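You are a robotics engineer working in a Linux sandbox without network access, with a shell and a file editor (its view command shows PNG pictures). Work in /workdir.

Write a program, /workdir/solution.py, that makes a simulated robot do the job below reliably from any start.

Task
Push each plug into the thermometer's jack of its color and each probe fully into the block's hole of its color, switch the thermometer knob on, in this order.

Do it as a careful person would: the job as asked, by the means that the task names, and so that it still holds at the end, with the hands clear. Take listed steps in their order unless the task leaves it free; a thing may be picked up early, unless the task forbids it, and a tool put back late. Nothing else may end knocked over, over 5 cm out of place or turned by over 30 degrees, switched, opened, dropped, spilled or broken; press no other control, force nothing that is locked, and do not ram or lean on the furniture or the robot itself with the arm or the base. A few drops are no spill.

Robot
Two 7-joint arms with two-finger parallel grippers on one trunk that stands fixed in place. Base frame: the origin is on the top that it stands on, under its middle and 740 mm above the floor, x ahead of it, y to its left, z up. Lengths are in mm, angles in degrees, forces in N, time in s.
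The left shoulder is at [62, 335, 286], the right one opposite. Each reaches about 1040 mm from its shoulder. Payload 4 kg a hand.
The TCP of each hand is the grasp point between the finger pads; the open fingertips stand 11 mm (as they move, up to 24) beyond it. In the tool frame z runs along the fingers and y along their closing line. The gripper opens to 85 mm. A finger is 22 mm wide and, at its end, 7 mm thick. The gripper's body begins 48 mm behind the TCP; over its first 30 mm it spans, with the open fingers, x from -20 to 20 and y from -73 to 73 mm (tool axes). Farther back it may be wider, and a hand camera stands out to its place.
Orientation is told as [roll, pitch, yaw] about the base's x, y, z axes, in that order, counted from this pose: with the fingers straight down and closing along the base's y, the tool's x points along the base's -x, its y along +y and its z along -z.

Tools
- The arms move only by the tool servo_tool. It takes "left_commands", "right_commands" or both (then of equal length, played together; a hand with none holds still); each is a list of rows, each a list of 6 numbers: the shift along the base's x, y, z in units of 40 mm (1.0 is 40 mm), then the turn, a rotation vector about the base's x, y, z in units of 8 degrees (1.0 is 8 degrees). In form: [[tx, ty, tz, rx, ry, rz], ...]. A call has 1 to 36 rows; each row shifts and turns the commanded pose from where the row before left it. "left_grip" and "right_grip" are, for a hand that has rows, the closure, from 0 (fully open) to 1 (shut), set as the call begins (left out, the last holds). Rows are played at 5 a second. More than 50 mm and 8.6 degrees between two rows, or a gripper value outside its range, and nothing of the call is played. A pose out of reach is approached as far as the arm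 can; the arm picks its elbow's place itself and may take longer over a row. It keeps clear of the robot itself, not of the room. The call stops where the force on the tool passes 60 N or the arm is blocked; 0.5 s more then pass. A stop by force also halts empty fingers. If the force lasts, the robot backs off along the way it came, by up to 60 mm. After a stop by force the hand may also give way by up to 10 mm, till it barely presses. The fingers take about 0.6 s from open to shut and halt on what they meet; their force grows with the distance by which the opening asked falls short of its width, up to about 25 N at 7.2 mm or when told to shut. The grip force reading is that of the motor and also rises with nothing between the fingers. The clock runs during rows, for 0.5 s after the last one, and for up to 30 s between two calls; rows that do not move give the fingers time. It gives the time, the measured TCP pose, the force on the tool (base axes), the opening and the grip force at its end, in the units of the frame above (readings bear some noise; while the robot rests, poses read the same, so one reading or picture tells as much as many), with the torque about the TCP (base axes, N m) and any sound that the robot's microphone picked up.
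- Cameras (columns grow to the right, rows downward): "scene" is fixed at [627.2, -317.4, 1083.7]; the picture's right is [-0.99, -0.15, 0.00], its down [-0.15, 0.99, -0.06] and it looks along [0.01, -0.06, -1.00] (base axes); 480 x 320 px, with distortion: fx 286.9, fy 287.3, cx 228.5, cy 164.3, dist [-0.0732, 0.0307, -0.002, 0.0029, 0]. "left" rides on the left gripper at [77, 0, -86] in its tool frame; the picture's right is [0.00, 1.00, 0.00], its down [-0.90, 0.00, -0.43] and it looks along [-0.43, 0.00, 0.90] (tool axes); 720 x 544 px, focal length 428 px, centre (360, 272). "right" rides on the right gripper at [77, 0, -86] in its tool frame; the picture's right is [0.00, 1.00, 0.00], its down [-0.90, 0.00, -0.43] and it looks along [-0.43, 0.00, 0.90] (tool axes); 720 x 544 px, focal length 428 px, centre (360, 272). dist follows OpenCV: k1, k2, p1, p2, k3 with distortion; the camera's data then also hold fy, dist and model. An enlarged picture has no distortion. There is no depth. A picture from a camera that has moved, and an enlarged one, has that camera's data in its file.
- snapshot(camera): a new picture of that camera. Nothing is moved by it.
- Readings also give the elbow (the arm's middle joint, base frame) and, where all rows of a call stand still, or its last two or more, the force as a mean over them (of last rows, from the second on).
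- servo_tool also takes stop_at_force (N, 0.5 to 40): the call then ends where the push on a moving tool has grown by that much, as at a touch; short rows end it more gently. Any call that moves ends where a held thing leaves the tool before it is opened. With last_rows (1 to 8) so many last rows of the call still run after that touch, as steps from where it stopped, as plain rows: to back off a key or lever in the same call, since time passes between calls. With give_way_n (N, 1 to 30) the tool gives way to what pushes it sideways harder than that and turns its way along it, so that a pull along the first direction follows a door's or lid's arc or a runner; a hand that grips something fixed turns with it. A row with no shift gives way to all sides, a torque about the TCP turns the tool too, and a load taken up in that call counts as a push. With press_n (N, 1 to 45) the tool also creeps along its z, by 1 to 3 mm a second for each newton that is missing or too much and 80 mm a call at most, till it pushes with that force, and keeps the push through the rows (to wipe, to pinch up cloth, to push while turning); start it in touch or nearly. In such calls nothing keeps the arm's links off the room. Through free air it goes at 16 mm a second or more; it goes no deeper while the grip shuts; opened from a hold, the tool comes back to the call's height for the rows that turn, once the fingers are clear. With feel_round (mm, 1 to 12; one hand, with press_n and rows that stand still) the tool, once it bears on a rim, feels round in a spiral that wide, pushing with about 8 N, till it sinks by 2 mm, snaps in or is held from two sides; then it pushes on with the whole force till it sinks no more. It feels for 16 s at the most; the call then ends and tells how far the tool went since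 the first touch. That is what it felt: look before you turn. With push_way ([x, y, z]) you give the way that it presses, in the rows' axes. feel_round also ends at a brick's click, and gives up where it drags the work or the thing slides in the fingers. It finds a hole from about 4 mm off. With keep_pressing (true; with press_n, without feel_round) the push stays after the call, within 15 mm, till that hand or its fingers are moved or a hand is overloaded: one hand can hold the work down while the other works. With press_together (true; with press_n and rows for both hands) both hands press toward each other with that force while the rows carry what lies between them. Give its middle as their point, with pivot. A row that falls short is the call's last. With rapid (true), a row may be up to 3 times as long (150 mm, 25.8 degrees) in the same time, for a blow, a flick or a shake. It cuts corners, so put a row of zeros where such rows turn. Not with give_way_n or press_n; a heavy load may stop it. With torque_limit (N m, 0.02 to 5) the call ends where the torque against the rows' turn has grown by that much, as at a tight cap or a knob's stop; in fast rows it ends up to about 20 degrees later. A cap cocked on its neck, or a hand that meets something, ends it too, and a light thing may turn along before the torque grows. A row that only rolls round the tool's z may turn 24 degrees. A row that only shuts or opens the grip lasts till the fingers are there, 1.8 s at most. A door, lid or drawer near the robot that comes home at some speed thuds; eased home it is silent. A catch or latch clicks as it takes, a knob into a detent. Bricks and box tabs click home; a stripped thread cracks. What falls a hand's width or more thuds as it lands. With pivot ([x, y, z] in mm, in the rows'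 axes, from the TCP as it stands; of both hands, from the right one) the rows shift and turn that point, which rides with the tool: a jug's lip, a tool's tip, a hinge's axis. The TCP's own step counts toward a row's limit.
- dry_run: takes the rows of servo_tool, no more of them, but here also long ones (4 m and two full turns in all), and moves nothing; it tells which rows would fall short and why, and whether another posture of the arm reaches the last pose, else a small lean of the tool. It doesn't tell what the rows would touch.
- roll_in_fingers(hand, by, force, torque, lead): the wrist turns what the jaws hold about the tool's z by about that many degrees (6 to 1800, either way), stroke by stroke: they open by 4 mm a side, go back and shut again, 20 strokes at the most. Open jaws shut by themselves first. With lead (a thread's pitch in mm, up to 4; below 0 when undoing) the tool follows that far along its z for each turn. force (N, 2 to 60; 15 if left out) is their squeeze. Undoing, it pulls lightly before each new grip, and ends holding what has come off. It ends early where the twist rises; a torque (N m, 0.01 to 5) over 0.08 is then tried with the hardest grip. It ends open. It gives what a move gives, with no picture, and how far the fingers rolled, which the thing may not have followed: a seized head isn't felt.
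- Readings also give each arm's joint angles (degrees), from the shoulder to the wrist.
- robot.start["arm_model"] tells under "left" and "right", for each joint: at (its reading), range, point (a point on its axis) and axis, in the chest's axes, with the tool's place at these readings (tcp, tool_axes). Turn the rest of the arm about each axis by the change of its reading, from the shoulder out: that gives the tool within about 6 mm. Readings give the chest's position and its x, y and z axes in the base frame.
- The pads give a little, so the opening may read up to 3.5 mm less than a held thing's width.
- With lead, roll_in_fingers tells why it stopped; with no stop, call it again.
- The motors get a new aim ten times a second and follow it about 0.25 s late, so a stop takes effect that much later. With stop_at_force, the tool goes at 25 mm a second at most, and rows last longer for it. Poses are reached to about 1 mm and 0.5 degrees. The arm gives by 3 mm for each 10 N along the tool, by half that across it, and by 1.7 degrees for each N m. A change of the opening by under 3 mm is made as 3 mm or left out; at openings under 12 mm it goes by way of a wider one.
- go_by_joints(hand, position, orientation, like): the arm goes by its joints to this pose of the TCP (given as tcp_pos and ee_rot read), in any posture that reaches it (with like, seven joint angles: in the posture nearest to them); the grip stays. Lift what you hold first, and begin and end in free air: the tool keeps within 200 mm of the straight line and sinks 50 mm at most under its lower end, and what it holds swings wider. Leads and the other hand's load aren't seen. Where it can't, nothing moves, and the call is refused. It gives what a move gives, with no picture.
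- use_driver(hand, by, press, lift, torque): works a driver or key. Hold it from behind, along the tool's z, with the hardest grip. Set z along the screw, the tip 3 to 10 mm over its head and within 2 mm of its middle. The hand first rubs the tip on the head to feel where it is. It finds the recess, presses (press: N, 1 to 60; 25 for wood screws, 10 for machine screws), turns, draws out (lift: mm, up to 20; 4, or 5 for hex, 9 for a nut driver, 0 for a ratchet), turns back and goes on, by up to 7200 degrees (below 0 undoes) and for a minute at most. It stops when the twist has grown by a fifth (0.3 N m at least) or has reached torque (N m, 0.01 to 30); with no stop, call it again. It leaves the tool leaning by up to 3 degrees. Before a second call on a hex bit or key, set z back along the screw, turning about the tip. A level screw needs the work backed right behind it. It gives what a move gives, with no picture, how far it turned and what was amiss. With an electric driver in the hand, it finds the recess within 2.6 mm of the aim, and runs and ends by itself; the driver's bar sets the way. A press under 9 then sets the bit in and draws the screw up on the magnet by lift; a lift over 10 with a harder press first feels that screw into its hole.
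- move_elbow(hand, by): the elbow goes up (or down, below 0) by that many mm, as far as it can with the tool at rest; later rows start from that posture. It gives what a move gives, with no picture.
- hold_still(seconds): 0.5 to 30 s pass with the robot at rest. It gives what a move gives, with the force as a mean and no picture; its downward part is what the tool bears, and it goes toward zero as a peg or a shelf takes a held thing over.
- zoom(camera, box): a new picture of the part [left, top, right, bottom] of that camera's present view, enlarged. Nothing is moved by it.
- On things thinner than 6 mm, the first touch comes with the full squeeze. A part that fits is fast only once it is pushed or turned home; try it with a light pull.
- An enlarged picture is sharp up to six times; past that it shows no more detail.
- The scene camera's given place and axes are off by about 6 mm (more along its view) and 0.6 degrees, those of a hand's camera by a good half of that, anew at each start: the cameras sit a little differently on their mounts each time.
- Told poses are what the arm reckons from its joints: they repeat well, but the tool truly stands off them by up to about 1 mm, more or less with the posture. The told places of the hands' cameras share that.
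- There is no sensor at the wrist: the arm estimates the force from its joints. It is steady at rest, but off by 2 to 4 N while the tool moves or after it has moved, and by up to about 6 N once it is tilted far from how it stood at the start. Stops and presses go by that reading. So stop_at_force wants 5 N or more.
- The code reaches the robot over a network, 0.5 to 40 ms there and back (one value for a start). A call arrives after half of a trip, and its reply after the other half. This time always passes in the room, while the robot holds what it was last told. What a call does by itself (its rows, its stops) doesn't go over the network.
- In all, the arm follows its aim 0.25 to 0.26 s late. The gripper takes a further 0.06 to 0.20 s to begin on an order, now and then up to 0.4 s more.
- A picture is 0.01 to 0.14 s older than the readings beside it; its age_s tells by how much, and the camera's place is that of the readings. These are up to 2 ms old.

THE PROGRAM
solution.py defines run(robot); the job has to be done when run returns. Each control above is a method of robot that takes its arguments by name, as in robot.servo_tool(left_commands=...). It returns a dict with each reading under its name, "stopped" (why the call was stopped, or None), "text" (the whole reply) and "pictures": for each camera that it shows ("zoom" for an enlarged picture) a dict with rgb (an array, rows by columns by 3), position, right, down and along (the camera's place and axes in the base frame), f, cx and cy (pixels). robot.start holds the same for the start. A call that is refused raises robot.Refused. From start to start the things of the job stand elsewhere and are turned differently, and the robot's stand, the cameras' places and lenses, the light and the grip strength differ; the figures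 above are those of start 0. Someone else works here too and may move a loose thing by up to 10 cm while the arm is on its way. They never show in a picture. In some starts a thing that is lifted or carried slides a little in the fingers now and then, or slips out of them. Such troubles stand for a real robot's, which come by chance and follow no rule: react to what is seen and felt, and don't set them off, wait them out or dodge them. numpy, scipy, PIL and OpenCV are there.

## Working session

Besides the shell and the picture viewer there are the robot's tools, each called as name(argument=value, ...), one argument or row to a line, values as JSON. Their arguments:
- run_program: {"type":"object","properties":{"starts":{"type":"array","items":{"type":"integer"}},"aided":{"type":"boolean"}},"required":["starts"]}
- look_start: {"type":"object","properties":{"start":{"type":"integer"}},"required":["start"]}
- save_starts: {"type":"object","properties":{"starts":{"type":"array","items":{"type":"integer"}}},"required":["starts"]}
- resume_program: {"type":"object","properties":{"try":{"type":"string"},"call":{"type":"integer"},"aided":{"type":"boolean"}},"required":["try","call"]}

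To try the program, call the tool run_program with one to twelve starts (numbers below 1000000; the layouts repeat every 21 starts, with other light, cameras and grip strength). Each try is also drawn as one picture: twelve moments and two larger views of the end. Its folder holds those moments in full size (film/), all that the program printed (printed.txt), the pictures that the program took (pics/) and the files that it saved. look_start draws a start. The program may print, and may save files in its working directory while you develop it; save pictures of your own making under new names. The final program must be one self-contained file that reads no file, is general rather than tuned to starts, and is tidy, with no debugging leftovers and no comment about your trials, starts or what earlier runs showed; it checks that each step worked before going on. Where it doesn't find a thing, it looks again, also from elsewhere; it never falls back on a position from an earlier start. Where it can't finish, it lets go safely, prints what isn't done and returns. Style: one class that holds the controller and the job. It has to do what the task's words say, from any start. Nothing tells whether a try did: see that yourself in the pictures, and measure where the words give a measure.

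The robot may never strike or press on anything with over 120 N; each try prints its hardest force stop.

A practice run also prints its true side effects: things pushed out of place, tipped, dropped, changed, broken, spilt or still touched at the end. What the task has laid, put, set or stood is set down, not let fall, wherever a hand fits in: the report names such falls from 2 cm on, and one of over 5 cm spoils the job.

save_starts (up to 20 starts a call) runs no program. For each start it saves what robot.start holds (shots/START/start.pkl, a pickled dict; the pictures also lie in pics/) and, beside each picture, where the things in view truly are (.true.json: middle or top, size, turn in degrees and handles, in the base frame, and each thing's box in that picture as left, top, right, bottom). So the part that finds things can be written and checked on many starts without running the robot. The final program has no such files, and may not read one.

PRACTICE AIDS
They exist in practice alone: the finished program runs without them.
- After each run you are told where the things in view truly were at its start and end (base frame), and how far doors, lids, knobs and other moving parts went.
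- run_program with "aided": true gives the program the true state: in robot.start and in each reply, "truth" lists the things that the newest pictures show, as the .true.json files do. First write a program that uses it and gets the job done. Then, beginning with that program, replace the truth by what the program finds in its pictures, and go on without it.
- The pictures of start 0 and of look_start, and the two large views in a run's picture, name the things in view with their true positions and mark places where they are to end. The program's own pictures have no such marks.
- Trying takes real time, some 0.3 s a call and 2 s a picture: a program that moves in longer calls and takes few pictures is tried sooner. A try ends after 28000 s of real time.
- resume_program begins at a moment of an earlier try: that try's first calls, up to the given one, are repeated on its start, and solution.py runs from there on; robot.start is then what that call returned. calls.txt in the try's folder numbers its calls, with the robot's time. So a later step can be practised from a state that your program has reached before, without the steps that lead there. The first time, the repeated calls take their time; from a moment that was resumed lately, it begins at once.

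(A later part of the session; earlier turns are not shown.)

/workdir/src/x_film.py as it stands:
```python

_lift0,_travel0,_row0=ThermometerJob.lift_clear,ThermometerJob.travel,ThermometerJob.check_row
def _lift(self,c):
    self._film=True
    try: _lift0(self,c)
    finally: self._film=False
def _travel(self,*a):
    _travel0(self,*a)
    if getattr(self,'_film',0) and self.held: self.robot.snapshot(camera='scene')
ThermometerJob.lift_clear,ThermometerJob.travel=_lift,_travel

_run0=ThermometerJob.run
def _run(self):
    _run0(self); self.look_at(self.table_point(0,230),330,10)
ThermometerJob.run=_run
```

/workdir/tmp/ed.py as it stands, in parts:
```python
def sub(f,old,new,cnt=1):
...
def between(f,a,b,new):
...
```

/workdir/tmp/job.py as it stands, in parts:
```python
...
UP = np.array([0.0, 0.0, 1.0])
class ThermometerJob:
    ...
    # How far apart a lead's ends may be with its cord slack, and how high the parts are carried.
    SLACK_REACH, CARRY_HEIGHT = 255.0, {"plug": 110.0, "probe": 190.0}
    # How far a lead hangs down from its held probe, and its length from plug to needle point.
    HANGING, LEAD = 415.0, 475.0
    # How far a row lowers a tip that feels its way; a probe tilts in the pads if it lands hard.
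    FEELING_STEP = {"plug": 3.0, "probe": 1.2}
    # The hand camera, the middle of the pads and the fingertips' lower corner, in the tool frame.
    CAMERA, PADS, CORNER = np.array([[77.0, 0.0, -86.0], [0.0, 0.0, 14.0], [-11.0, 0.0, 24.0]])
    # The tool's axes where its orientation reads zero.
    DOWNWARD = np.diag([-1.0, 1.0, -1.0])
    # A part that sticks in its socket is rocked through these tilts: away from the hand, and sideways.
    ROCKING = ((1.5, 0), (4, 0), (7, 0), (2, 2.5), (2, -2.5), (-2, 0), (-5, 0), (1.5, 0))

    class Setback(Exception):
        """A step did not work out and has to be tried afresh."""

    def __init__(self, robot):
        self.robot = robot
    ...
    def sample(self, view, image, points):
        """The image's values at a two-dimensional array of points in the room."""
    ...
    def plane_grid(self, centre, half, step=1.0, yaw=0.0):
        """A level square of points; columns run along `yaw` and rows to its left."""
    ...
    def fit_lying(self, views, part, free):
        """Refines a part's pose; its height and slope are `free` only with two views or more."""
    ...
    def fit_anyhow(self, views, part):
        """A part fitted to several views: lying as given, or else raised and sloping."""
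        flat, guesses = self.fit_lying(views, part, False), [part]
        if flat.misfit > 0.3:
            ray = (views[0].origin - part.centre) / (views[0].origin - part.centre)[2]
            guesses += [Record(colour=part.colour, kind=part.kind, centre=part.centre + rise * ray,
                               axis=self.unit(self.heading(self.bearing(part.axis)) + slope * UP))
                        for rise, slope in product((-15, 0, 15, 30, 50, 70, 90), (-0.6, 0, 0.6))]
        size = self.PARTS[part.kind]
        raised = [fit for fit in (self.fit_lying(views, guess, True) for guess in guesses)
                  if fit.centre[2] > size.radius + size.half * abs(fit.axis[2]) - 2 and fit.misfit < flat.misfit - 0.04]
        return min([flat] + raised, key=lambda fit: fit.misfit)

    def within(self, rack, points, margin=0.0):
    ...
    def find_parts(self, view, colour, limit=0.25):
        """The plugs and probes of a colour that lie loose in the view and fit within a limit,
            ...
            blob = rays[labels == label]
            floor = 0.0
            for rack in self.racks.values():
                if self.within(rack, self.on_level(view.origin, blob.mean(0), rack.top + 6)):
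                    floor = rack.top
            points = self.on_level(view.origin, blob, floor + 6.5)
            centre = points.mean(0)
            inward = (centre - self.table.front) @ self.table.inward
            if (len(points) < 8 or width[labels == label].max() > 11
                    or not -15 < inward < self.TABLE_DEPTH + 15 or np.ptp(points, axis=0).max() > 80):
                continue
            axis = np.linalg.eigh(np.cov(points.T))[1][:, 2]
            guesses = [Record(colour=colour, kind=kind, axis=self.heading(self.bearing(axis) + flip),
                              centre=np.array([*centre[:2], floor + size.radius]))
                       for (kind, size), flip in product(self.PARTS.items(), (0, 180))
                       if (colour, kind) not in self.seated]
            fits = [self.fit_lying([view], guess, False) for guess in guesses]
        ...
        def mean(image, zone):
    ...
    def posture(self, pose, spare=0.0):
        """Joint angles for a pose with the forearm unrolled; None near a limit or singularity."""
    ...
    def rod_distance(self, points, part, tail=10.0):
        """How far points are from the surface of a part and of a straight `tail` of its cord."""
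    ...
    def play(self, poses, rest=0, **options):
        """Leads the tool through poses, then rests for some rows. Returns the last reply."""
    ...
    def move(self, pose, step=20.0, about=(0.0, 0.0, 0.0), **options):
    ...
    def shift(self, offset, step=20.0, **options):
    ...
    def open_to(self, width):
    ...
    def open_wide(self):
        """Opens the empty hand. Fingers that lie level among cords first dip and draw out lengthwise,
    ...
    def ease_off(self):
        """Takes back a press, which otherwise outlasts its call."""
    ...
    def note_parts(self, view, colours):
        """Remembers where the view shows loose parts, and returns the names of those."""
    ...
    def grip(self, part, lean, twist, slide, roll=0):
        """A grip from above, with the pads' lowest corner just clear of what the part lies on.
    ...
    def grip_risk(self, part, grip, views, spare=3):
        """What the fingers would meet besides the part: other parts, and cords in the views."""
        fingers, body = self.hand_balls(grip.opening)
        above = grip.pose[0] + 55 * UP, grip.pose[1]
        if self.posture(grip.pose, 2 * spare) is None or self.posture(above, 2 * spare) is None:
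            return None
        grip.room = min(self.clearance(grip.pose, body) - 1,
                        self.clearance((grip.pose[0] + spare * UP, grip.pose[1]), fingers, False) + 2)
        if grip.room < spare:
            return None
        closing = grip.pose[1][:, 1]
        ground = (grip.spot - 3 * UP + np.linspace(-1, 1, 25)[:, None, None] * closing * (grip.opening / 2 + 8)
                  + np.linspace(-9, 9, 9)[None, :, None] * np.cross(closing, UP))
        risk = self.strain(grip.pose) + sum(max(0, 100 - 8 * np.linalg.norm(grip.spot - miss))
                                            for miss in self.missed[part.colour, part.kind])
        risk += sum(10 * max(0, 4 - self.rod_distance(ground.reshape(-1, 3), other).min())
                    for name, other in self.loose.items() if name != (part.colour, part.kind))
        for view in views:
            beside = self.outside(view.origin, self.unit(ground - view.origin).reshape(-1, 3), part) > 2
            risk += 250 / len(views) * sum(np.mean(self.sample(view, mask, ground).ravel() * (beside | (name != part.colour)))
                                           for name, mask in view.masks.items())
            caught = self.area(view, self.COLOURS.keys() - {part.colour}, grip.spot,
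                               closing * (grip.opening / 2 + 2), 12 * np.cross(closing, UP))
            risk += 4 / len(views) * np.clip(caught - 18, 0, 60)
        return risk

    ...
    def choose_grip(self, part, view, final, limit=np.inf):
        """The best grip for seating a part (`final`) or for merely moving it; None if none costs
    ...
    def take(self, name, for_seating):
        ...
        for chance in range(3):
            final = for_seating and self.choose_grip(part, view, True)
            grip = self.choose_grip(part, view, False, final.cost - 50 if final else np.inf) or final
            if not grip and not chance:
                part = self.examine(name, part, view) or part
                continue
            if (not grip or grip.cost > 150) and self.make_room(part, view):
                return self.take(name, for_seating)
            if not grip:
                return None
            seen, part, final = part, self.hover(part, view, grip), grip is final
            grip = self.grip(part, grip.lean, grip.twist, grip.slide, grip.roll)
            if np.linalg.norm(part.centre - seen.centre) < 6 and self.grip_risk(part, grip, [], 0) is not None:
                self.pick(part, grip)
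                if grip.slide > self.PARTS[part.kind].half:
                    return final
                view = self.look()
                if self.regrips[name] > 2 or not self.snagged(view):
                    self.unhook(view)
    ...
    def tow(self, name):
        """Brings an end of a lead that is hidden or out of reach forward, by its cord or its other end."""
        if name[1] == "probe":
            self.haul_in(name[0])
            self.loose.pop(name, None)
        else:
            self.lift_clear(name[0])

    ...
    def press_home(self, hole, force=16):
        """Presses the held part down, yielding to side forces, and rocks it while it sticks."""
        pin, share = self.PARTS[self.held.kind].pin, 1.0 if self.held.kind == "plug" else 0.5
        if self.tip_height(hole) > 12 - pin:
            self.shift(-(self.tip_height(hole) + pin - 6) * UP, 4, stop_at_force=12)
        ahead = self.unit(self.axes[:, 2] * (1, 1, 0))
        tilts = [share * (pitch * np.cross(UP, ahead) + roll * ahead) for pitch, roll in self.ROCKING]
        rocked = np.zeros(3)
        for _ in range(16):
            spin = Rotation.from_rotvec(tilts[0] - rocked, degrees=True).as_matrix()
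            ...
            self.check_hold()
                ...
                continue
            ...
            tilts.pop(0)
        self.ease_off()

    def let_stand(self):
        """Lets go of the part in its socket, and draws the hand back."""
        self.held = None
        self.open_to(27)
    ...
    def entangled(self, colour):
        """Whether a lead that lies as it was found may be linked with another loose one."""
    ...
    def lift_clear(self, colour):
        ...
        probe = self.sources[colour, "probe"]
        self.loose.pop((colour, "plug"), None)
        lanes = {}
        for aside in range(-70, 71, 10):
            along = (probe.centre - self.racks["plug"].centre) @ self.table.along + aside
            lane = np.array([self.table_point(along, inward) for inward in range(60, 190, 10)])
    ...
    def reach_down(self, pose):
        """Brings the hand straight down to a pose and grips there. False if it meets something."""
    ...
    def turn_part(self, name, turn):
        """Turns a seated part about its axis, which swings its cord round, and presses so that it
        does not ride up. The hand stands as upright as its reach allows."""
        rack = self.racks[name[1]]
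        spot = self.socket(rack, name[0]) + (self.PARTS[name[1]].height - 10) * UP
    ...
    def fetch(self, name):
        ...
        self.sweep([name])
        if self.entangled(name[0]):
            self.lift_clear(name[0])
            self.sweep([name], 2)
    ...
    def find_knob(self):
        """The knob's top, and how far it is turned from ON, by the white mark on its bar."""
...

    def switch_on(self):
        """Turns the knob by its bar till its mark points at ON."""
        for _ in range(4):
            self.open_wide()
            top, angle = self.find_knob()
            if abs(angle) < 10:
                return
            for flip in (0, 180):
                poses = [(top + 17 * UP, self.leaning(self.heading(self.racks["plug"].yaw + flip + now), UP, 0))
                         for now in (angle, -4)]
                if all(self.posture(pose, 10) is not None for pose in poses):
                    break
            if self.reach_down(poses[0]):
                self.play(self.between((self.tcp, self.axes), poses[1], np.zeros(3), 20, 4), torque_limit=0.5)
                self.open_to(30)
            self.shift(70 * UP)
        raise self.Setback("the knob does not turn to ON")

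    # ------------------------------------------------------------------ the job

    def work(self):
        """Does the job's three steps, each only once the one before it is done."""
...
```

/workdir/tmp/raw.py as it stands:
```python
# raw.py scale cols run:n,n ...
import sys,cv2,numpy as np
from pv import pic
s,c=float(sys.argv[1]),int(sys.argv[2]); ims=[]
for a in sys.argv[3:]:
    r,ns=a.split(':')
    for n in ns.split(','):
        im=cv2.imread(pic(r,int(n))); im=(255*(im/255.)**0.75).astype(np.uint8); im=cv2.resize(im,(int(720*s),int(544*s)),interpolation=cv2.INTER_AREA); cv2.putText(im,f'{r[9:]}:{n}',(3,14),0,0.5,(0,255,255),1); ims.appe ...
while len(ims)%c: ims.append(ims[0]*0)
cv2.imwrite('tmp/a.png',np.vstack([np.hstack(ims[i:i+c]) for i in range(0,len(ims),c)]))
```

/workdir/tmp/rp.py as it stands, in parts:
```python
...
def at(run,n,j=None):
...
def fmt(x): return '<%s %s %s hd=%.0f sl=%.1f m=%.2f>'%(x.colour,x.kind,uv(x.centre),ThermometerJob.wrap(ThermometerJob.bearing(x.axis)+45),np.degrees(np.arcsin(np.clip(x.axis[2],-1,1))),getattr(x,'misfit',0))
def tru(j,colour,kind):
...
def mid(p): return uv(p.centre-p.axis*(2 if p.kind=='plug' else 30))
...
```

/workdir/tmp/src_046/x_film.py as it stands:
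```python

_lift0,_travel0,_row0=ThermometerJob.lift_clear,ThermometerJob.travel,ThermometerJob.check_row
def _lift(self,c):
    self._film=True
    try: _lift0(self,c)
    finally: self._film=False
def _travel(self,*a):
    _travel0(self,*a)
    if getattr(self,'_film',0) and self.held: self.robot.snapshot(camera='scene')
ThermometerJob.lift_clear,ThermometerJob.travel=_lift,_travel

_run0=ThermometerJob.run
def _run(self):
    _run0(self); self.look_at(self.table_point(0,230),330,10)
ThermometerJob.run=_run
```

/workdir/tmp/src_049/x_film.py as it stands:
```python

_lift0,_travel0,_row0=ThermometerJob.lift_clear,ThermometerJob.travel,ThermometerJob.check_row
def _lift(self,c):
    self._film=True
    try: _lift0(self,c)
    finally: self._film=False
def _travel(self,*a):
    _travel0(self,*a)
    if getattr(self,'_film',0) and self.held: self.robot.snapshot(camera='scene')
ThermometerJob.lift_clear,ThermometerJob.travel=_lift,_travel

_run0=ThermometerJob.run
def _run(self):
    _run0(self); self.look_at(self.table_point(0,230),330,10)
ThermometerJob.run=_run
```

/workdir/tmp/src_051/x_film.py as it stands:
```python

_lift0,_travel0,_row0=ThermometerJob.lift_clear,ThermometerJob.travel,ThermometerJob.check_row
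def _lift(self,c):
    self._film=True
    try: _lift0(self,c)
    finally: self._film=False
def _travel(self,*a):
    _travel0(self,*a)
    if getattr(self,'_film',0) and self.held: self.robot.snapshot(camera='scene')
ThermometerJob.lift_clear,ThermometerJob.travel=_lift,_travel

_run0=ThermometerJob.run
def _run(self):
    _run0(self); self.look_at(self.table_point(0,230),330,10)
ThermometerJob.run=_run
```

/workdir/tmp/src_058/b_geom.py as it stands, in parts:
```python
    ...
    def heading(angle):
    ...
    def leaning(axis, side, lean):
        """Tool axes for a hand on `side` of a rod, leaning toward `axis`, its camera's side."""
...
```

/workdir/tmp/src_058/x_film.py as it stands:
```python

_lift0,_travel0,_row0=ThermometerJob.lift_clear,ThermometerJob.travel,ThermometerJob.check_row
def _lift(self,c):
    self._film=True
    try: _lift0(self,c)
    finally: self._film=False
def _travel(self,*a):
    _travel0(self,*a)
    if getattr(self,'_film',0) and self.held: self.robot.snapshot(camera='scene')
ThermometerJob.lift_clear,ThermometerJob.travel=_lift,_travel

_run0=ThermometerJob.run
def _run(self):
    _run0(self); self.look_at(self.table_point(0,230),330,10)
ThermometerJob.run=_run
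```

View /workdir/tmp/a.png

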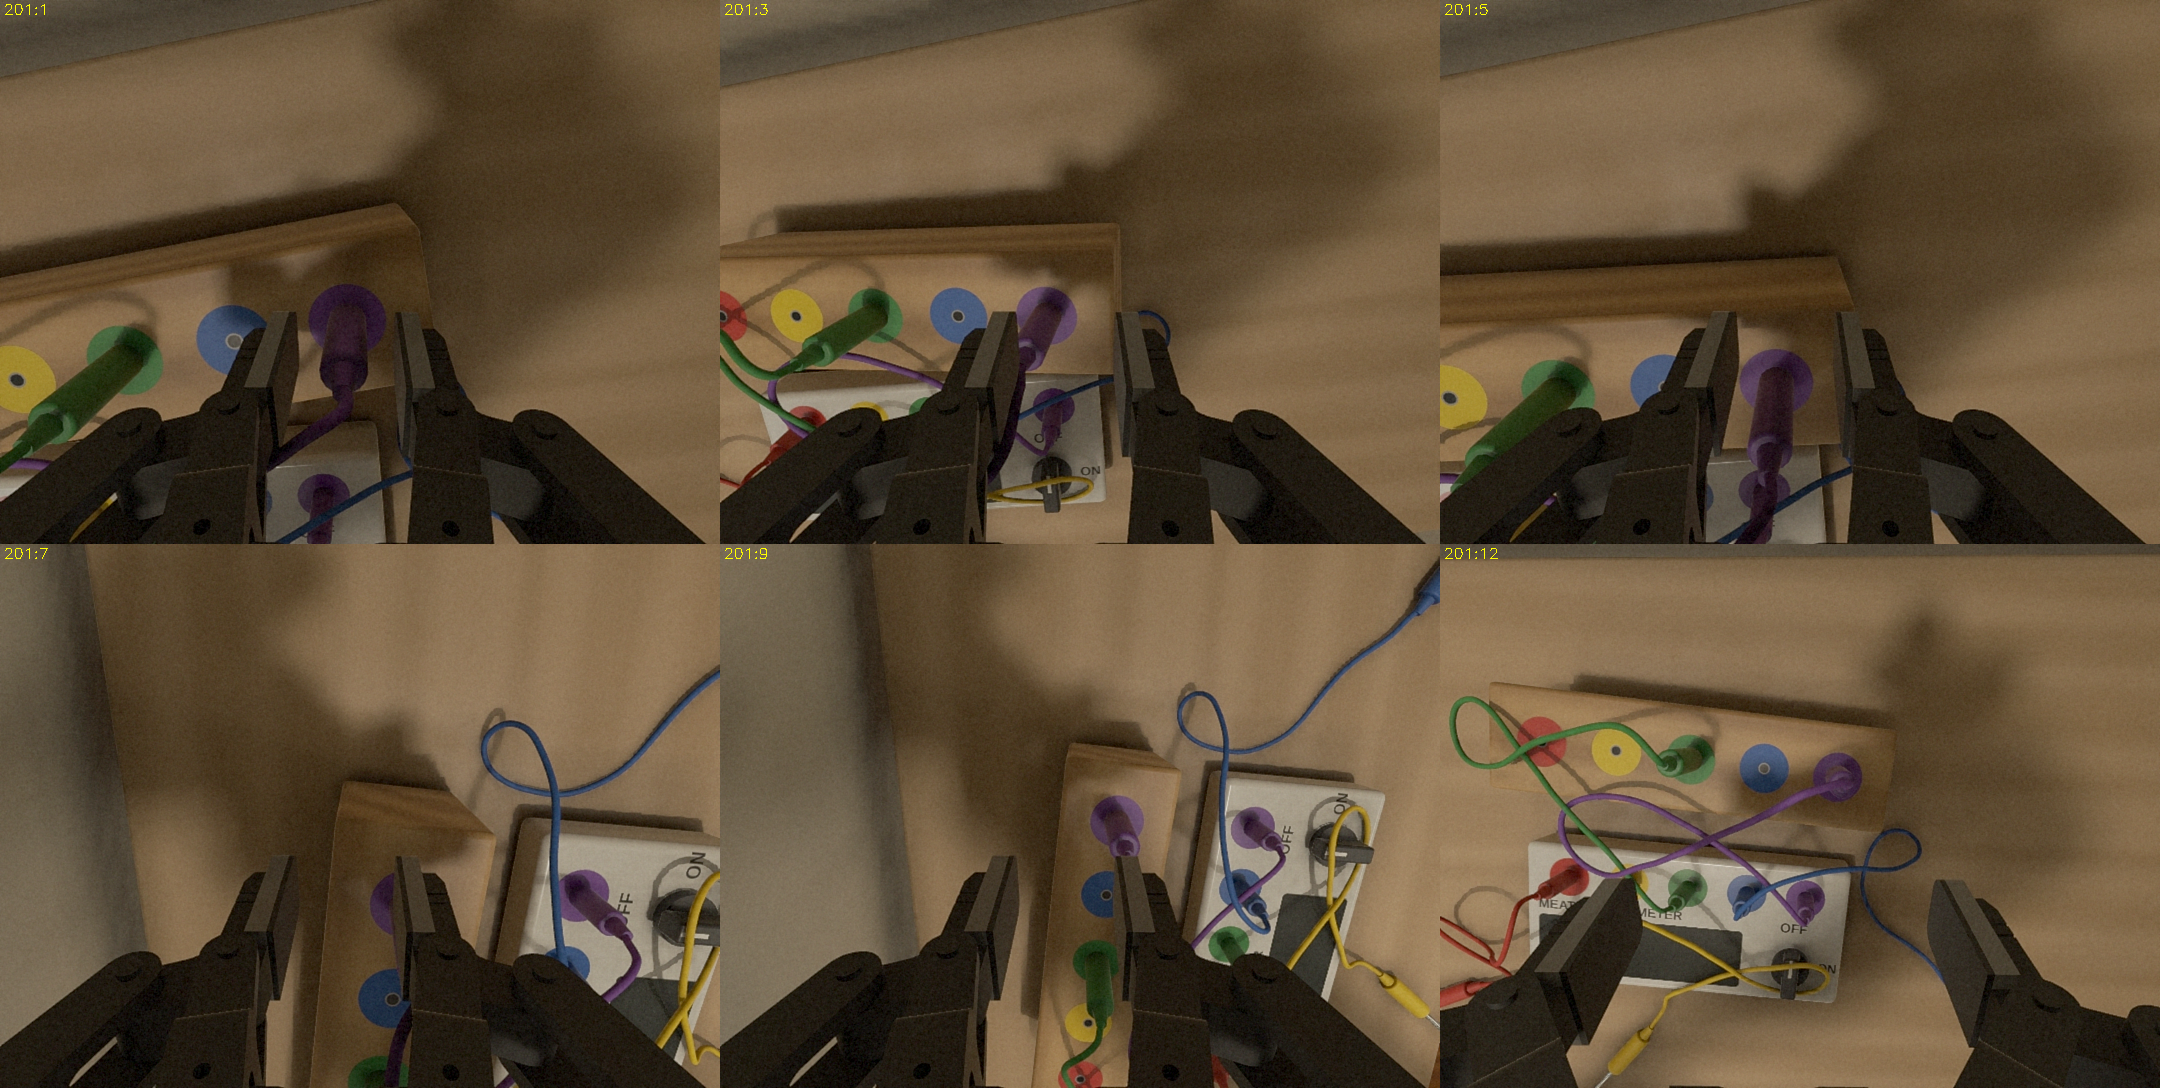

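```bash
cd /workdir && export PYTHONPATH=$PYTHONPATH:tmp && cat tmp/ed.py && sed -n '/def leaning/,/^$/p' src/b_geom.py && cat > tmp/e59.py <<'EOF'
from ed import *
sub(J,'''                    self.ease_off()
                    self.open_to(30)
                return self.shift(-70 * self.axes[:, 2])
''','''                    self.ease_off()
                    self.open_to(30)
                    self.play(poses[::-1])
                return self.shift(-70 * self.axes[:, 2])
''')
sub(J,'''        """Turns a seated part about its axis, which swings its cord round, and presses so that it
        does not ride up. The hand stands as upright as its reach allows."""''',
'''        """Turns a seated part about its axis, which swings its cord round, and presses so that it
        does not ride up. The hand stands as upright as its reach allows, and turns back before it
        rises, so that no cord stays hooked on it."""''')
between(J,'    def switch_on(self):','        raise self.Setback("the knob does not turn to ON")','''    def switch_on(self):
        """Turns the knob by its bar till its mark points at ON. The hand leans away from the cords,
        and leaves the way it came."""
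        for _ in range(4):
            self.open_wide()
            top, angle = self.find_knob()
            if abs(angle) < 10:
                return
            for lean in (55, 70, 90):
                turned = [self.leaning(UP, self.heading(self.racks["plug"].yaw + 180 + now), lean)
                          for now in np.linspace(angle, -4, 24)]
                poses = [(top - axes @ self.NIP, axes) for axes in turned]
                if all(self.posture(pose, 10) is not None for pose in poses):
                    break
            if self.reach_down(poses[0]):
                self.play(poses, torque_limit=0.5)
                self.open_to(30)
                self.shift(16 * UP)
                self.move((poses[0][0] + 16 * UP, poses[0][1]), about=self.NIP)
            self.shift(-70 * self.axes[:, 2])
''')
sub(H,'''    # The tool's axes where its orientation reads zero.
''','''    # The point of the pads that is set on the top of the knob's bar.
    NIP = np.array([-4.0, 0.0, 18.0])
    # The tool's axes where its orientation reads zero.
''')
sub(C,'''        return min([flat] + raised, key=lambda fit: fit.misfit)
''','''        best = min([flat] + raised, key=lambda fit: fit.misfit)
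        if part.kind == "probe" and best.misfit > 0.3 and flat.missing < 0.15:
            return self.fit_needle(views[0], flat) or best
        return best

    def fit_needle(self, view, part):
        """A lying probe set right by its grey needle, for when its body merges with its plug or cord.
        None if no needle shows."""
        warm, own = np.log(view.rgb[..., 0] / view.rgb[..., 2]), view.masks[part.colour]
        plain = view.open * (sum(view.masks.values()) < 0.3)
        centres, best = self.plane_grid(part.centre, 16).reshape(-1, 1, 3), (0.0,)
        for yaw in range(0, 360, 2):
            axis, across = self.heading(yaw), self.heading(yaw + 90)
            body = centres + np.array([a * axis + b * across for a, b in product((-18, -6, 6, 18), (-5, 5))])
            needle = centres - np.outer(np.arange(24, 87, 4), axis)
            grey, left, right = (self.sample(view, warm, needle + side * across) for side in (0, 4.5, -4.5))
            line = np.clip((np.minimum(left, right) - grey) / 0.2, 0, 1) * self.sample(view, plain, needle)
            score = line.mean(1) * self.sample(view, own, body).mean(1)
            best = max(best, (score.max(), yaw, score.argmax()))
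        part.score = best[0]
        if best[0] > 0.3:
            return Record(**{**vars(part), "centre": centres[best[2], 0], "axis": self.heading(best[1])})
''')
sub(C,'width[labels == label].max() > 11','width[labels == label].max() > (11 if limit < 1 else 16)')
EOF
python tmp/e59.py && ./build.sh x_film.py && cat > tmp/t132.py <<'EOF'
from rp import *
import time
for run,ns,c in (('050_start204',(515,521),'blue'),('050_start212',(184,201,182,156),'yellow')):
    for n in ns:
        j,v=at(run,n)
        ps=j.find_parts(v,c,1.5); print(run,n,[fmt(p)+'miss %.2f'%p.missing for p in ps],tru(j,c,'probe'))
        for p in ps:
            g=Record(colour=c,kind='probe',centre=p.centre*(1,1,0)+7*UP,axis=p.axis)
            f=j.fit_lying([v],g,False); t=time.time(); q=j.fit_needle(v,f); print('   ',fmt(f),'miss %.2f score %.2f'%(f.missing,f.score),q and (fmt(q),mid(q)),'%.1fs'%(time.time()-t))
EOF
python tmp/t132.py; grep -n "blue plug\|blue probe" runs/044_start131/log.txt | grep -v "^.*loose" | head -30 | cut -c1-160
```

```text
def sub(f,old,new,cnt=1):
    s=open(f).read(); assert s.count(old)>=1,(f,old); open(f,'w').write(s.replace(old,new) if cnt==0 else s.replace(old,new,cnt))
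def between(f,a,b,new):
    s=open(f).read(); i=s.index(a); k=s.index(b,i) if b else len(s); open(f,'w').write(s[:i]+new+s[k:])
H,I,G,C,D,J,Z=['/workdir/src/'+n for n in 'a_head.py a2_init.py b_geom.py c_see.py d_move.py e_job.py z_dev.py'.split()]
    def leaning(axis, side, lean):
        """Tool axes for a hand on `side` of a rod, leaning toward `axis`, its camera's side."""
        cos, sin = np.cos(np.radians(lean)), np.sin(np.radians(lean))
        x, z = axis * cos - side * sin, -side * cos - axis * sin
        return np.stack([x, np.cross(z, x), z], 1)

2046 ../solution.py
050_start204 515 ['<blue probe [1107.9  210.2    7. ] hd=124 sl=0.1 m=0.48>miss 0.09'] truth [1113.   179.6    7. ] hd=110 tilt=90
    <blue probe [1107.9  210.2    7. ] hd=124 sl=0.1 m=0.48> miss 0.09 score 0.99 ('<blue probe [1103.   208.1    7. ] hd=109 sl=0.0 m=0.48>', array([1112.8,  179.7,    7. ])) 0.5s
050_start204 521 ['<blue probe [1105.5  211.9    7. ] hd=-48 sl=-0.0 m=0.49>miss 0.14'] truth [1113.   179.6    7. ] hd=110 tilt=90
    <blue probe [1105.5  211.9    7. ] hd=-48 sl=-0.0 m=0.49> miss 0.14 score 0.97 ('<blue probe [1103.4  208.3    7. ] hd=109 sl=0.0 m=0.49>', array([1113.2,  180. ,    7. ])) 0.5s
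050_start212 184 ['<yellow plug [863.9  45.6   6. ] hd=74 sl=0.0 m=0.07>miss 0.07', '<yellow probe [865.2 108.2   7. ] hd=80 sl=-0.0 m=0.08>miss 0.10'] truth [858.4  77.8   7. ] hd=80 tilt=90
    <yellow probe [865.2  51.    7. ] hd=75 sl=0.0 m=0.26> miss 0.32 score 0.51 ('<yellow probe [864.5  53.1   7. ] hd=-99 sl=0.0 m=0.26>', array([869.2,  82.8,   7. ])) 0.5s
    <yellow probe [865.2 108.2   7. ] hd=80 sl=-0.0 m=0.08> miss 0.10 score 0.97 ('<yellow probe [865.2 108.2   7. ] hd=79 sl=0.0 m=0.08>', array([859.5,  78.8,   7. ])) 0.5s
050_start212 201 ['<yellow plug [866.7  45.5   6. ] hd=89 sl=0.0 m=0.08>miss 0.06', '<yellow probe [862.1 108.3   7. ] hd=89 sl=0.0 m=0.18>miss 0.05'] truth [859.8  76.4   7. ] hd=87 tilt=90
    <yellow probe [866.8  50.9   7. ] hd=90 sl=0.0 m=0.26> miss 0.28 score 0.19 None 0.5s
    <yellow probe [862.1 108.3   7. ] hd=89 sl=0.0 m=0.18> miss 0.05 score 0.98 ('<yellow probe [861.4 110.4   7. ] hd=87 sl=0.0 m=0.18>', array([859.8,  80.5,   7. ])) 0.6s
050_start212 182 ['<yellow probe [864.8 108.7   7. ] hd=80 sl=0.0 m=0.05>miss 0.14', '<yellow plug [863.3  46.3   6. ] hd=73 sl=0.0 m=0.06>miss 0.13'] truth [858.4  77.8   7. ] hd=80 tilt=90
    <yellow probe [864.8 108.7   7. ] hd=80 sl=0.0 m=0.05> miss 0.14 score 0.79 ('<yellow probe [864.8 108.7   7. ] hd=79 sl=0.0 m=0.05>', array([859.1,  79.3,   7. ])) 0.5s
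    <yellow probe [864.8  51.8   7. ] hd=74 sl=-0.0 m=0.23> miss 0.36 score 0.46 ('<yellow probe [864.8  54.7   7. ] hd=-99 sl=0.0 m=0.23>', array([869.4,  84.3,   7. ])) 0.5s
050_start212 156 ['<yellow probe [852.7 151.    7. ] hd=85 sl=0.0 m=0.06>miss 0.10', '<yellow plug [897.1 150.5   6. ] hd=93 sl=0.0 m=0.07>miss 0.10'] truth [849.9 120.2   7. ] hd=86 tilt=90
    <yellow probe [852.7 151.    7. ] hd=85 sl=0.0 m=0.06> miss 0.10 score 1.00 ('<yellow probe [852.7 151.    7. ] hd=85 sl=0.0 m=0.06>', array([850.1, 121.1,   7. ])) 0.6s
    <yellow probe [896.7 155.9   7. ] hd=93 sl=0.0 m=0.29> miss 0.35 score 0.15 None 0.5s
605:< inspect (<blue plug c=[1099.4  236.5    6. ] hd=-26 sl=0 m=0.14>,<view 379>)
609:> hover (<blue plug c=[1099.4  236.5    6. ] hd=-26 sl=0 m=0.14>,<view 379>,<grip -55 28 0 r0 cost 47>)
613:< hover <blue plug c=[1099.6  236.3    6. ] hd=-25 sl=0 m=0.15>
615:> pick (<blue plug c=[1099.6  236.3    6. ] hd=-25 sl=0 m=0.15>,<grip -55 28 0 r0 cost -1>)
625:> let_go (<blue plug c=[769.3  51.1   6. ] hd=0 sl=0>)
668:> examine ((blue,plug),<blue probe c=[768.8  41.3   7. ] hd=143 sl=-0 m=0.39>,<view 412>)
674:> examine ((blue,plug),<blue probe c=[760.7  46.7   7. ] hd=-29 sl=-0 m=0.52>,<view 423>)
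748:> examine ((blue,probe),<blue probe c=[768.6  41.6   7. ] hd=144 sl=-0 m=0.40>,<view 472>)
753:< examine <blue probe c=[769.8  41.4   7. ] hd=145 sl=0 m=0.44>
757:< inspect (<blue probe c=[769.8  41.4   7. ] hd=145 sl=0 m=0.44>,<view 489>)
760:> hover (<blue probe c=[769.8  41.4   7. ] hd=145 sl=0 m=0.44>,<view 489>,<grip 0 0 -9 r0 cost 11>)
764:< hover <blue probe c=[769.2  41.3   7.1] hd=144 sl=0 m=0.47>
766:> pick (<blue probe c=[769.2  41.3   7.1] hd=144 sl=0 m=0.47>,<grip 0 0 -9 r0 cost -1>)
841:> examine ((blue,plug),<blue plug c=[747.   51.4   6. ] hd=14 sl=0 m=0.22>,<view 549>)
849:> examine ((blue,plug),<blue probe c=[770.2  42.6   7. ] hd=144 sl=-0 m=0.36>,<view 545>)
855:> examine ((blue,plug),<blue probe c=[764.4  47.    7. ] hd=-37 sl=0 m=0.38>,<view 543>)
932:> examine ((blue,probe),<blue probe c=[769.6  43.    7. ] hd=145 sl=-0 m=0.36>,<view 607>)
937:< examine <blue probe c=[771.9  42.    8.8] hd=141 sl=8 m=0.37>
941:< inspect (<blue probe c=[771.9  42.    8.8] hd=141 sl=8 m=0.37>,<view 622>)
944:> hover (<blue probe c=[771.9  42.    8.8] hd=141 sl=8 m=0.37>,<view 622>,<grip 0 0 -35 r0 cost 14>)
948:< hover <blue probe c=[771.3  42.4   8.8] hd=140 sl=8 m=0.40>
950:> pick (<blue probe c=[771.3  42.4   8.8] hd=140 sl=8 m=0.40>,<grip 0 0 -35 r0 cost -1>)
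1031:> examine ((blue,plug),<blue plug c=[747.9  55.6   6. ] hd=7 sl=0 m=0.27>,<view 682>)
1037:> examine ((blue,plug),<blue probe c=[751.1  56.2   7. ] hd=5 sl=-0 m=0.17>,<view 676>)
1043:> examine ((blue,plug),<blue probe c=[758.5  54.9   7. ] hd=177 sl=0 m=0.32>,<view 686>)
1081:> examine ((blue,probe),<blue probe c=[755.3  55.7   7. ] hd=-180 sl=0 m=0.28>,<view 710>)
1086:< examine <blue probe c=[750.8  55.9   7. ] hd=5 sl=-0 m=0.22>
1090:< inspect (<blue probe c=[750.8  55.9   7. ] hd=5 sl=-0 m=0.22>,<view 726>)
1093:> hover (<blue probe c=[750.8  55.9   7. ] hd=5 sl=-0 m=0.22>,<view 726>,<grip 0 0 -48 r0 cost 19>)
1097:< hover <blue probe c=[749.9  56.    7. ] hd=6 sl=-0 m=0.24>
```

```bash
cd /workdir && export PYTHONPATH=$PYTHONPATH:tmp && cat > tmp/e60.py <<'EOF'
from ed import *
sub(C,'''        if part.kind == "probe" and best.misfit > 0.3 and flat.missing < 0.15:
''','''        if part.kind == "probe" and best.misfit > 0.3 and flat.missing < 0.15 and abs(flat.axis[2]) < 0.05:
''')
sub(C,'''        part.score = best[0]
        if best[0] > 0.3:
''','''        if best[0] > 0.6:
''')
sub(J,'''        risk += sum(10 * max(0, 4 - self.rod_distance(ground.reshape(-1, 3), other).min())
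                    for name, other in self.loose.items() if name != (part.colour, part.kind))
''','''        others = [other for name, other in self.loose.items() if name != (part.colour, part.kind)]
        between = ground[np.abs((ground - grip.spot) @ closing) < grip.opening / 2] + 3 * UP
        grip.alone = all(self.rod_distance(between, other, 0).min() > 0 for other in others)
        risk += 100 * (not grip.alone) + sum(10 * max(0, 4 - self.rod_distance(ground.reshape(-1, 3), other).min())
                                             for other in others)
''')
sub(J,'''            if not grip:
                return None
            seen, part''','''            if not grip or name[1] == "plug" and not grip.alone:
                return None
            seen, part''')
sub(J,'''        if self.entangled(name[0]):
            self.lift_clear''','''        if self.entangled(name[0]) or name[1] == "plug" and len(self.missed[name]) > 2:
            self.lift_clear''')
sub(J,'''        self.loose.pop((colour, "plug"), None)
        lanes = {}
''','''        self.loose.pop((colour, "plug"), None)
        self.missed[colour, "plug"].clear()
        lanes = {}
''')
sub(J,'"""Brings an end of a lead that is hidden or out of reach forward','"""Brings an end of a lead that is hidden, hemmed in or out of reach forward')
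EOF
python tmp/e60.py && ./build.sh x_film.py && cat > tmp/t133.py <<'EOF'
from rp import *
for run,ns,c in (('050_start212',(184,201),'yellow'),):
    for n in ns:
        j,v=at(run,n); j.note_parts(v,j.COLOURS)
        for k in ('plug','probe'):
            for fin in (True,False):
                g=j.choose_grip(j.loose[c,k],v,fin); print(n,k,fin,g and (g.lean,g.twist,g.slide,g.roll,round(g.cost),g.alone))
for n in (489,622,726):
    j,v=at('044_start131',n)
    for p in j.find_parts(v,'blue',1.5):
        g=Record(colour='blue',kind='probe',centre=p.centre*(1,1,0)+7*UP,axis=p.axis)
        f=j.fit_lying([v],g,False); q=j.fit_needle(v,f); print(n,fmt(p),fmt(f),'miss %.2f'%f.missing,q and (fmt(q),mid(q)),tru(j,'blue','probe'))
EOF
python tmp/t133.py; python tmp/lg.py 050_start204 312 352 | cut -c1-170
```

```text
2049 ../solution.py
184 plug True (33, 20, 6, 0, 136, False)
184 plug False (0, 0, 0, -12, 29, True)
184 probe True (23, 20, 7, 0, 39, True)
184 probe False (0, 0, 0, 0, 16, True)
201 plug True (28, 0, 6, 0, 126, False)
201 plug False (0, 0, 0, -12, 35, True)
201 probe True (23, 10, 7, 0, 16, True)
201 probe False (0, 0, 0, 0, 0, True)
489 <blue probe [768.6  42.2   7. ] hd=146 sl=-0.0 m=0.47> <blue probe [770.2  41.3   7. ] hd=145 sl=-0.0 m=0.44> miss 0.14 ('<blue probe [759.5  53.3   7. ] hd=9 sl=0.0 m=0.44>', array([729.9,  48.6,   7. ])) truth [722.   47.4   7. ] hd=188 tilt=90
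622 <blue probe [762.1  48.2   7. ] hd=-32 sl=0.0 m=0.50> <blue probe [762.2  48.2   7. ] hd=-32 sl=0.0 m=0.50> miss 0.16 ('<blue probe [750.1  53.1   7. ] hd=13 sl=0.0 m=0.50>', array([720.9,  46.4,   7. ])) truth [719.1  46.    7. ] hd=193 tilt=90
726 <blue probe [757.2  55.5   7. ] hd=178 sl=-0.0 m=0.35> <blue probe [757.2  55.5   7. ] hd=178 sl=-0.0 m=0.35> miss 0.14 ('<blue probe [750.1  55.5   7. ] hd=5 sl=0.0 m=0.35>', array([720.3,  52.9,   7. ])) truth [718.4  52.3   7. ] hd=186 tilt=90
 #312 22 [751.9 41.4 60.4] F [-1.2 -0.5 2.6] w 11.6 
> let_go (<red plug c=[760.8 50.2 6. ] hd=45 sl=0>)
 #313 13 stop_at=6 [751.7 41.7 30.8] F [-1. -0.1 4.4] w 11.6 STOP: touch
 #314 3 grip=0.69 [752.2 41.2 30.6] F [-0.6 0.3 3.4] w 26.0 
 #315 4 [739.6 28.5 100.8] F [-1.5 0.6 1.2] w 26.0 
> inspect ((red,plug))
> go_home ()
 #316 29 [695.2 178. 324.8] F [-1.1 -0.7 2.4] w 26.0 
 #317 12 [760.7 -20.5 144. ] F [1. 0.7 2.8] w 26.0 
 #318 snapshot
< inspect (<red plug c=[758.1 57.7 6. ] hd=51 sl=-0 m=0.06>,<view 318>)
 truth [757.3 55.9 10. ] hd 104.0 tilt 71 err [-0.5 0.3 -4. ]
< choose_grip <grip 33 0 3 r0 cost 2>
< choose_grip None
> hover (<red plug c=[758.1 57.7 6. ] hd=51 sl=-0 m=0.06>,<view 318>,<grip 33 0 3 r0 cost 2>)
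 #319 3 grip=0.47 [760.8 -20.6 143.7] F [0.7 0.4 2.5] w 45.2 
 #320 17 [764.1 65.8 82. ] F [ 2.2 1.6 -1.7] w 45.2 
 #321 snapshot
< hover <red plug c=[758.1 57.5 6. ] hd=52 sl=0 m=0.28>
 truth [757.3 55.9 10. ] hd 104.0 tilt 71 err [-0.5 0.1 -4. ]
> pick (<red plug c=[758.1 57.5 6. ] hd=52 sl=0 m=0.28>,<grip 33 0 3 r0 cost -1>)
 #322 3 grip=0.73 [764.1 65.8 81.9] F [ 2.3 1.6 -1.8] w 23.1 
 #323 3 [764.7 64.6 43.3] F [ 3.1 3. -1.5] w 23.1 
 #324 7 stop_at=6 [765.2 65.1 26. ] F [1.2 1.9 1.7] w 23.1 
 #325 4 grip=1.0 [765.7 65.6 26.2] F [2.3 2.1 2.5] w 12.1 
 #326 4 [764.5 65.2 69.7] F [ 1.8 2.6 -3.2] w 12.1 
 #327 snapshot
< snagged False
> seat ()
 #328 17 [606.8 60. 128.1] F [0.9 1.5 2.3] w 12.1 
 #329 snapshot
 #330 9 [615. 152.9 96.7] F [-0.1 0.7 4.2] w 12.1 
 #331 snapshot
< find_hole [617.2 168.9 34. ]
< fit_held <red plug c=[619.2 173.2 81.1] hd=-27 sl=85 m=50.29>
 truth [616.6 169.7 84. ] hd 160.0 tilt 17 err [ 2.4 3.5 -4.8]
< cords_near set()
 #332 1 [605.5 149.7 89.5] F [ 0.2 -0.1 3.4] w 12.1 
 #333 9 stop_at=6 [606.1 149.6 72.3] F [-0.4 1.2 4.9] w 12.1 STOP: touch 
 #334 1 [605.9 149.6 76.8] F [-0.1 1.4 2.3] w 12.1 
 touched err [10. 5.3 21.4]
 #335 2 [612.6 151. 77.6] F [-1. 1.1 2.5] w 12.1 
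 #336 5 stop_at=6 [612.1 151. 72.6] F [0.1 1.6 3.7] w 12.1 STOP: touch 
 #337 3 press_n=11.5 feel_ro=4 [606.5 146.9 69. ] F [-0.2 0.1 10.3] w 12.1 
< enter False
> draw_out ()
 #338 32 [604.2 148.5 69.2] F [-1.1 2.5 3.8] w 12.1 
 #339 2 [605.1 148.1 77. ] F [0.1 1. 1.9] w 12.1 
 #340 6 [604.6 148.1 100.4] F [-0.6 1.1 1.6] w 12.1 
< draw_out True
 #341 8 [612.7 60.5 127.9] F [-0. 1.1 2.6] w 12.1 
 #342 snapshot
 #343 9 [608.5 159.6 96.5] F [-0.1 0.7 2.6] w 12.1 
 #344 snapshot
< find_hole [610.6 173.8 34. ]
< fit_held <red plug c=[610.8 179. 76.8] hd=-97 sl=85 m=42.15>
 truth [609.5 176.8 83. ] hd 169.0 tilt 20 err [ 1.3 2.4 -8.2]
< cords_near set()
 #345 1 [601. 155.7 93.8] F [0.6 1.6 2.9] w 12.1 
 #346 9 stop_at=6 [601.7 156.1 73.8] F [-0.8 0.8 5.5] w 12.1 STOP: touch 
 #347 1 [601.6 155.1 78.6] F [-1.3 0.8 3.4] w 12.1 
 touched err [ 7.8 5.4 19.6]
 #348 2 [608.3 158.4 78.3] F [-1.5 0.4 3.2] w 12.1 
 #349 5 stop_at=6 [608.7 158.1 73.8] F [-0.6 1.3 4.6] w 12.1 STOP: touch 
 #350 3 press_n=12.2 feel_ro=4 [605.5 153.2 70.1] F [-0. 0.6 11.1] w 12.1 
< enter False
> draw_out ()
 #351 32 [602.2 154.1 70.6] F [0.4 1.9 4.1] w 12.1 
 #352 2 [602.9 153.7 77.7] F [0.8 0.6 1.7] w 12.1 
```

```bash
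cd /workdir && export PYTHONPATH=$PYTHONPATH:tmp && cat > tmp/e61.py <<'EOF'
from ed import *
sub(J,'self.rod_distance(between, other, 0).min() > 0 for','self.rod_distance(between, other, 0).min() > 2 for')
EOF
python tmp/e61.py; ./build.sh x_film.py; python tmp/t133.py | head -8; python tmp/lg.py 050_start209 660 708 | cut -c1-150; python tmp/lg.py 050_start209 830 845 | cut -c1-150
```

```text
2049 ../solution.py
184 plug True (33, 20, 6, 0, 136, False)
184 plug False (0, 0, 0, 0, 122, False)
184 probe True (23, 20, 7, 0, 39, True)
184 probe False (0, 0, 0, 0, 16, True)
201 plug True (28, 0, 6, 0, 126, False)
201 plug False (0, 0, 0, 0, 122, False)
201 probe True (23, 10, 7, 0, 16, True)
201 probe False (0, 0, 0, 0, 0, True)
 #660 snapshot
 #661 11 [855.7 65.7 302. ] F [-0.3 -0.3 -3.9] w 85.2 
 #662 snapshot
loose (<red probe c=[500.7 71.7 7. ] hd=7 sl=0 m=0.07>,<yellow probe c=[712.8 63.8 7. ] hd=-20 sl=0 m=0.19>)
< entangled False
> inspect ((yellow,probe))
 #663 10 [711.9 -8.1 145.2] F [ 0.1 0.4 -2.4] w 85.2 
 #664 snapshot
< inspect (<yellow probe c=[713.4 63.3 7. ] hd=157 sl=-0 m=0.20>,<view 664>)
 truth [740.3 51.6 9. ] hd 165.0 tilt 92 err [ 0.7 0. -2. ]
< choose_grip <grip 33 0 0 r0 cost 42>
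< choose_grip None
> hover (<yellow probe c=[713.4 63.3 7. ] hd=157 sl=-0 m=0.20>,<view 664>,<grip 33 0 0 r0 cost 42>)
 #665 3 grip=0.47 [711.9 -8.1 145.4] F [-0. 0.6 -2.4] w 45.2 
 #666 21 [708. 66.5 81.4] F [-1.5 0.6 -3. ] w 45.2 
 #667 snapshot
< hover <yellow probe c=[713.6 63. 7. ] hd=157 sl=-0 m=0.20>
 truth [740.3 51.6 9. ] hd 165.0 tilt 92 err [ 0.9 -0.3 -2. ]
> pick (<yellow probe c=[713.6 63. 7. ] hd=157 sl=-0 m=0.20>,<grip 33 0 0 r0 cost -1>)
 #668 3 grip=0.71 [708. 66.5 81.5] F [-1.5 -0.5 -4.8] w 25.2 
 #669 3 [707.7 64.6 42.9] F [-4. 1.1 -4.1] w 25.2 
 #670 7 stop_at=6 [708.1 66.2 28.7] F [-0.3 -0.8 -2.2] w 25.2 STOP: touch 
 #671 1 [708. 65.2 28.9] F [-0.1 0.6 -4. ] w 25.2 
 #672 4 grip=1.0 [708. 65.3 29.1] F [-0.1 0.8 -4.8] w 13.7 
 #673 4 [708.2 65.2 74. ] F [-3.3 0.1 -4.9] w 13.7 
 #674 snapshot
< snagged False
> seat ()
 #675 23 [653.9 124. 229.5] F [ 0.6 -1.2 -4.6] w 13.7 
 #676 snapshot
< arch_side 1
 #677 7 [622. 193.3 231.7] F [ 0.1 -1. -4.6] w 13.7 
 #678 snapshot
 #679 8 [661.4 262.6 199.4] F [ 0.1 0.6 -6.1] w 13.7 
 #680 snapshot
< find_hole [666.9 291.2 80. ]
< fit_held <yellow probe c=[671.3 281.3 196.4] hd=119 sl=84 m=50.74>
 truth [669.6 279.3 163. ] hd -3.0 tilt 5 err [ 3.1 -0.7 3.6]
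 #681 5 [663.9 264.4 196.5] F [-0.8 0.6 -5.1] w 13.7 
 #682 snapshot
< find_hole [667.5 290.7 80. ]
< fit_held <yellow probe c=[669.8 285.1 193.2] hd=-18 sl=81 m=59.87>
 truth [668.2 285. 162. ] hd 2.0 tilt 5 err [-2.9 1.5 1.6]
 #683 5 [666. 262.9 197.1] F [ 0.6 0.6 -4.5] w 13.7 
 #684 snapshot
< find_hole None
< fit_held <yellow probe c=[673.3 283.4 193.3] hd=154 sl=87 m=23.04>
 truth [675.3 282.1 162. ] hd 2.0 tilt 4 err [-0.4 0.5 1.3]
 #685 4 [665.6 263.1 197.2] F [ 1. -0.6 -4.5] w 13.7 
 #686 snapshot
< find_hole [667.1 290.8 80. ]
< fit_held <yellow probe c=[673.3 284.1 193.4] hd=-160 sl=87 m=35.27>
 truth [673.2 282.8 163. ] hd 2.0 tilt 1 err [1.5 1.7 0.4]
< cords_near set()
 #687 2 [652.9 272.3 185.6] F [-0.1 1.3 -4.9] w 13.7 
 #688 22 stop_at=6 [653.9 271.8 175.3] F [ 0.5 0.2 -1.9] w 13.7 STOP: touch
 #689 1 [653.2 272. 180.3] F [ 0.7 -2. -4.8] w 13.7 
 touched err [15.1 -7.1 17.1]
 #690 2 [654.1 271.7 179.4] F [-1.6 -1.1 -4.9] w 13.7 
 #691 zoom
 held <yellow probe c=[661.7 293. 173.7] hd=-42 sl=90>
< find_point None
< find_hole None
 #692 2 [659.3 270.3 179.4] F [ 2.3 -0.5 -4.9] w 13.7 
 #693 11 stop_at=6 [659.6 269.8 175.6] F [-0.7 -1.6 -3.7] w 13.7 STOP: touch 
 #694 1 [659.7 269.9 178.9] F [-0.3 -2.5 -4.4] w 13.7 
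 #695 2 [653.7 271.2 179.1] F [ 0.8 -0.7 -4.2] w 13.7 
 #696 zoom
 held <yellow probe c=[661.4 292.5 173.5] hd=-125 sl=90>
< find_point None
< find_hole [665.8 291. 80. ]
 #697 2 [659.1 269.3 181.1] F [ 0.1 0.6 -5.5] w 13.7 
 #698 2 [659.9 270.6 179.8] F [ 0.8 -1.1 -5.6] w 13.7 
 #699 11 stop_at=6 [660.2 270.7 175.5] F [-0.2 -0.6 -4. ] w 13.7 STOP: touch 
 #700 1 [659.7 270.6 179. ] F [-0.1 -0.8 -4.4] w 13.7 
 #701 2 [654.1 271.7 179.5] F [ 1.2 0.2 -4. ] w 13.7 
 #702 zoom
 held <yellow probe c=[661.8 293. 173.6] hd=68 sl=90>
< find_point None
< find_hole [666.1 291.2 80. ]
 #703 2 [659.4 269.5 180. ] F [ 0.4 -1.1 -4.9] w 13.7 
 #704 12 stop_at=6 [659.3 269.5 175.3] F [ 0.4 -0. -3. ] w 13.7 STOP: touch 
 #705 1 [659.1 269.3 178.5] F [-0.6 0.1 -5.3] w 13.7 
< enter False
> draw_out ()
 #706 7 [659. 268.6 204.6] F [-0.1 0.2 -6. ] w 13.7 
< draw_out True
 #707 10 [653.1 124.7 229.9] F [-0.1 -1.1 -4.2] w 13.7 
 #708 snapshot
< arch_side 1
 #830 2 [659.7 268.6 179. ] F [-0.8 -0.4 -5.4] w 13.3 
 #831 11 stop_at=6 [659.9 268.8 174.7] F [ 1.8 0.4 -4.1] w 13.3 STOP: touch 
 #832 1 [659.7 268.7 177.8] F [-1.2 -1.5 -6.1] w 13.3 
< enter False
> draw_out ()
 #833 7 [659.9 268.8 203.6] F [ 1.6 -1.4 -6.1] w 13.3 
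< draw_out True
!! seat it does not go into its socket
> lay_down ()
 #834 17 [510.8 58.4 293.6] F [ 1.9 1. -2.9] w 13.3 
 #835 14 [457.4 111.6 60.2] F [-1. 3. -0.9] w 13.3 
> let_go (<yellow probe c=[452.8 111.4 7. ] hd=20 sl=0>)
 #836 12 stop_at=6 [457.3 112.2 28.9] F [ 0.1 -0.3 -0.7] w 13.3 STOP: touch
 #837 3 grip=0.67 [457.3 112.2 28.9] F [ 0.4 0. -1.3] w 27.9 
 #838 4 [470.6 117. 100. ] F [ 0.7 -1.1 -1.6] w 27.9 
> install ((yellow,probe))
> clear_socket ((yellow,probe))
 #839 3 grip=0.0 [470.5 117.1 99.7] F [ 0.4 -1.6 -1.5] w 84.8 
 #840 17 [667.6 239.5 217.4] F [-0.8 0.3 -2.5] w 84.8 
 #841 snapshot
< cords_near set()
< cords_near set()
 #842 3 grip=0.0 [667.6 239.5 217.5] F [-1.2 0.3 -2.8] w 84.8 
> sweep (((yellow,probe)))
 #843 9 [567.7 92.3 345.2] F [-0.4 0.4 -2.1] w 84.8 
 #844 snapshot
loose (<red probe c=[501.7 55.2 7. ] hd=-27 sl=0 m=0.07>,<yellow probe c=[505.8 202.4 7. ] hd=139 sl=-0 m=0.09>)
< entangled False
> inspect ((yellow,probe))
 #845 9 [505.6 131.7 145.3] F [ 0.2 -0.4 -0.5] w 84.8 
```

```bash
cd /workdir && export PYTHONPATH=$PYTHONPATH:tmp && python tmp/raw.py 1 3 050_start209:664,674,686,691,841,844
```

```text
(no output)
```

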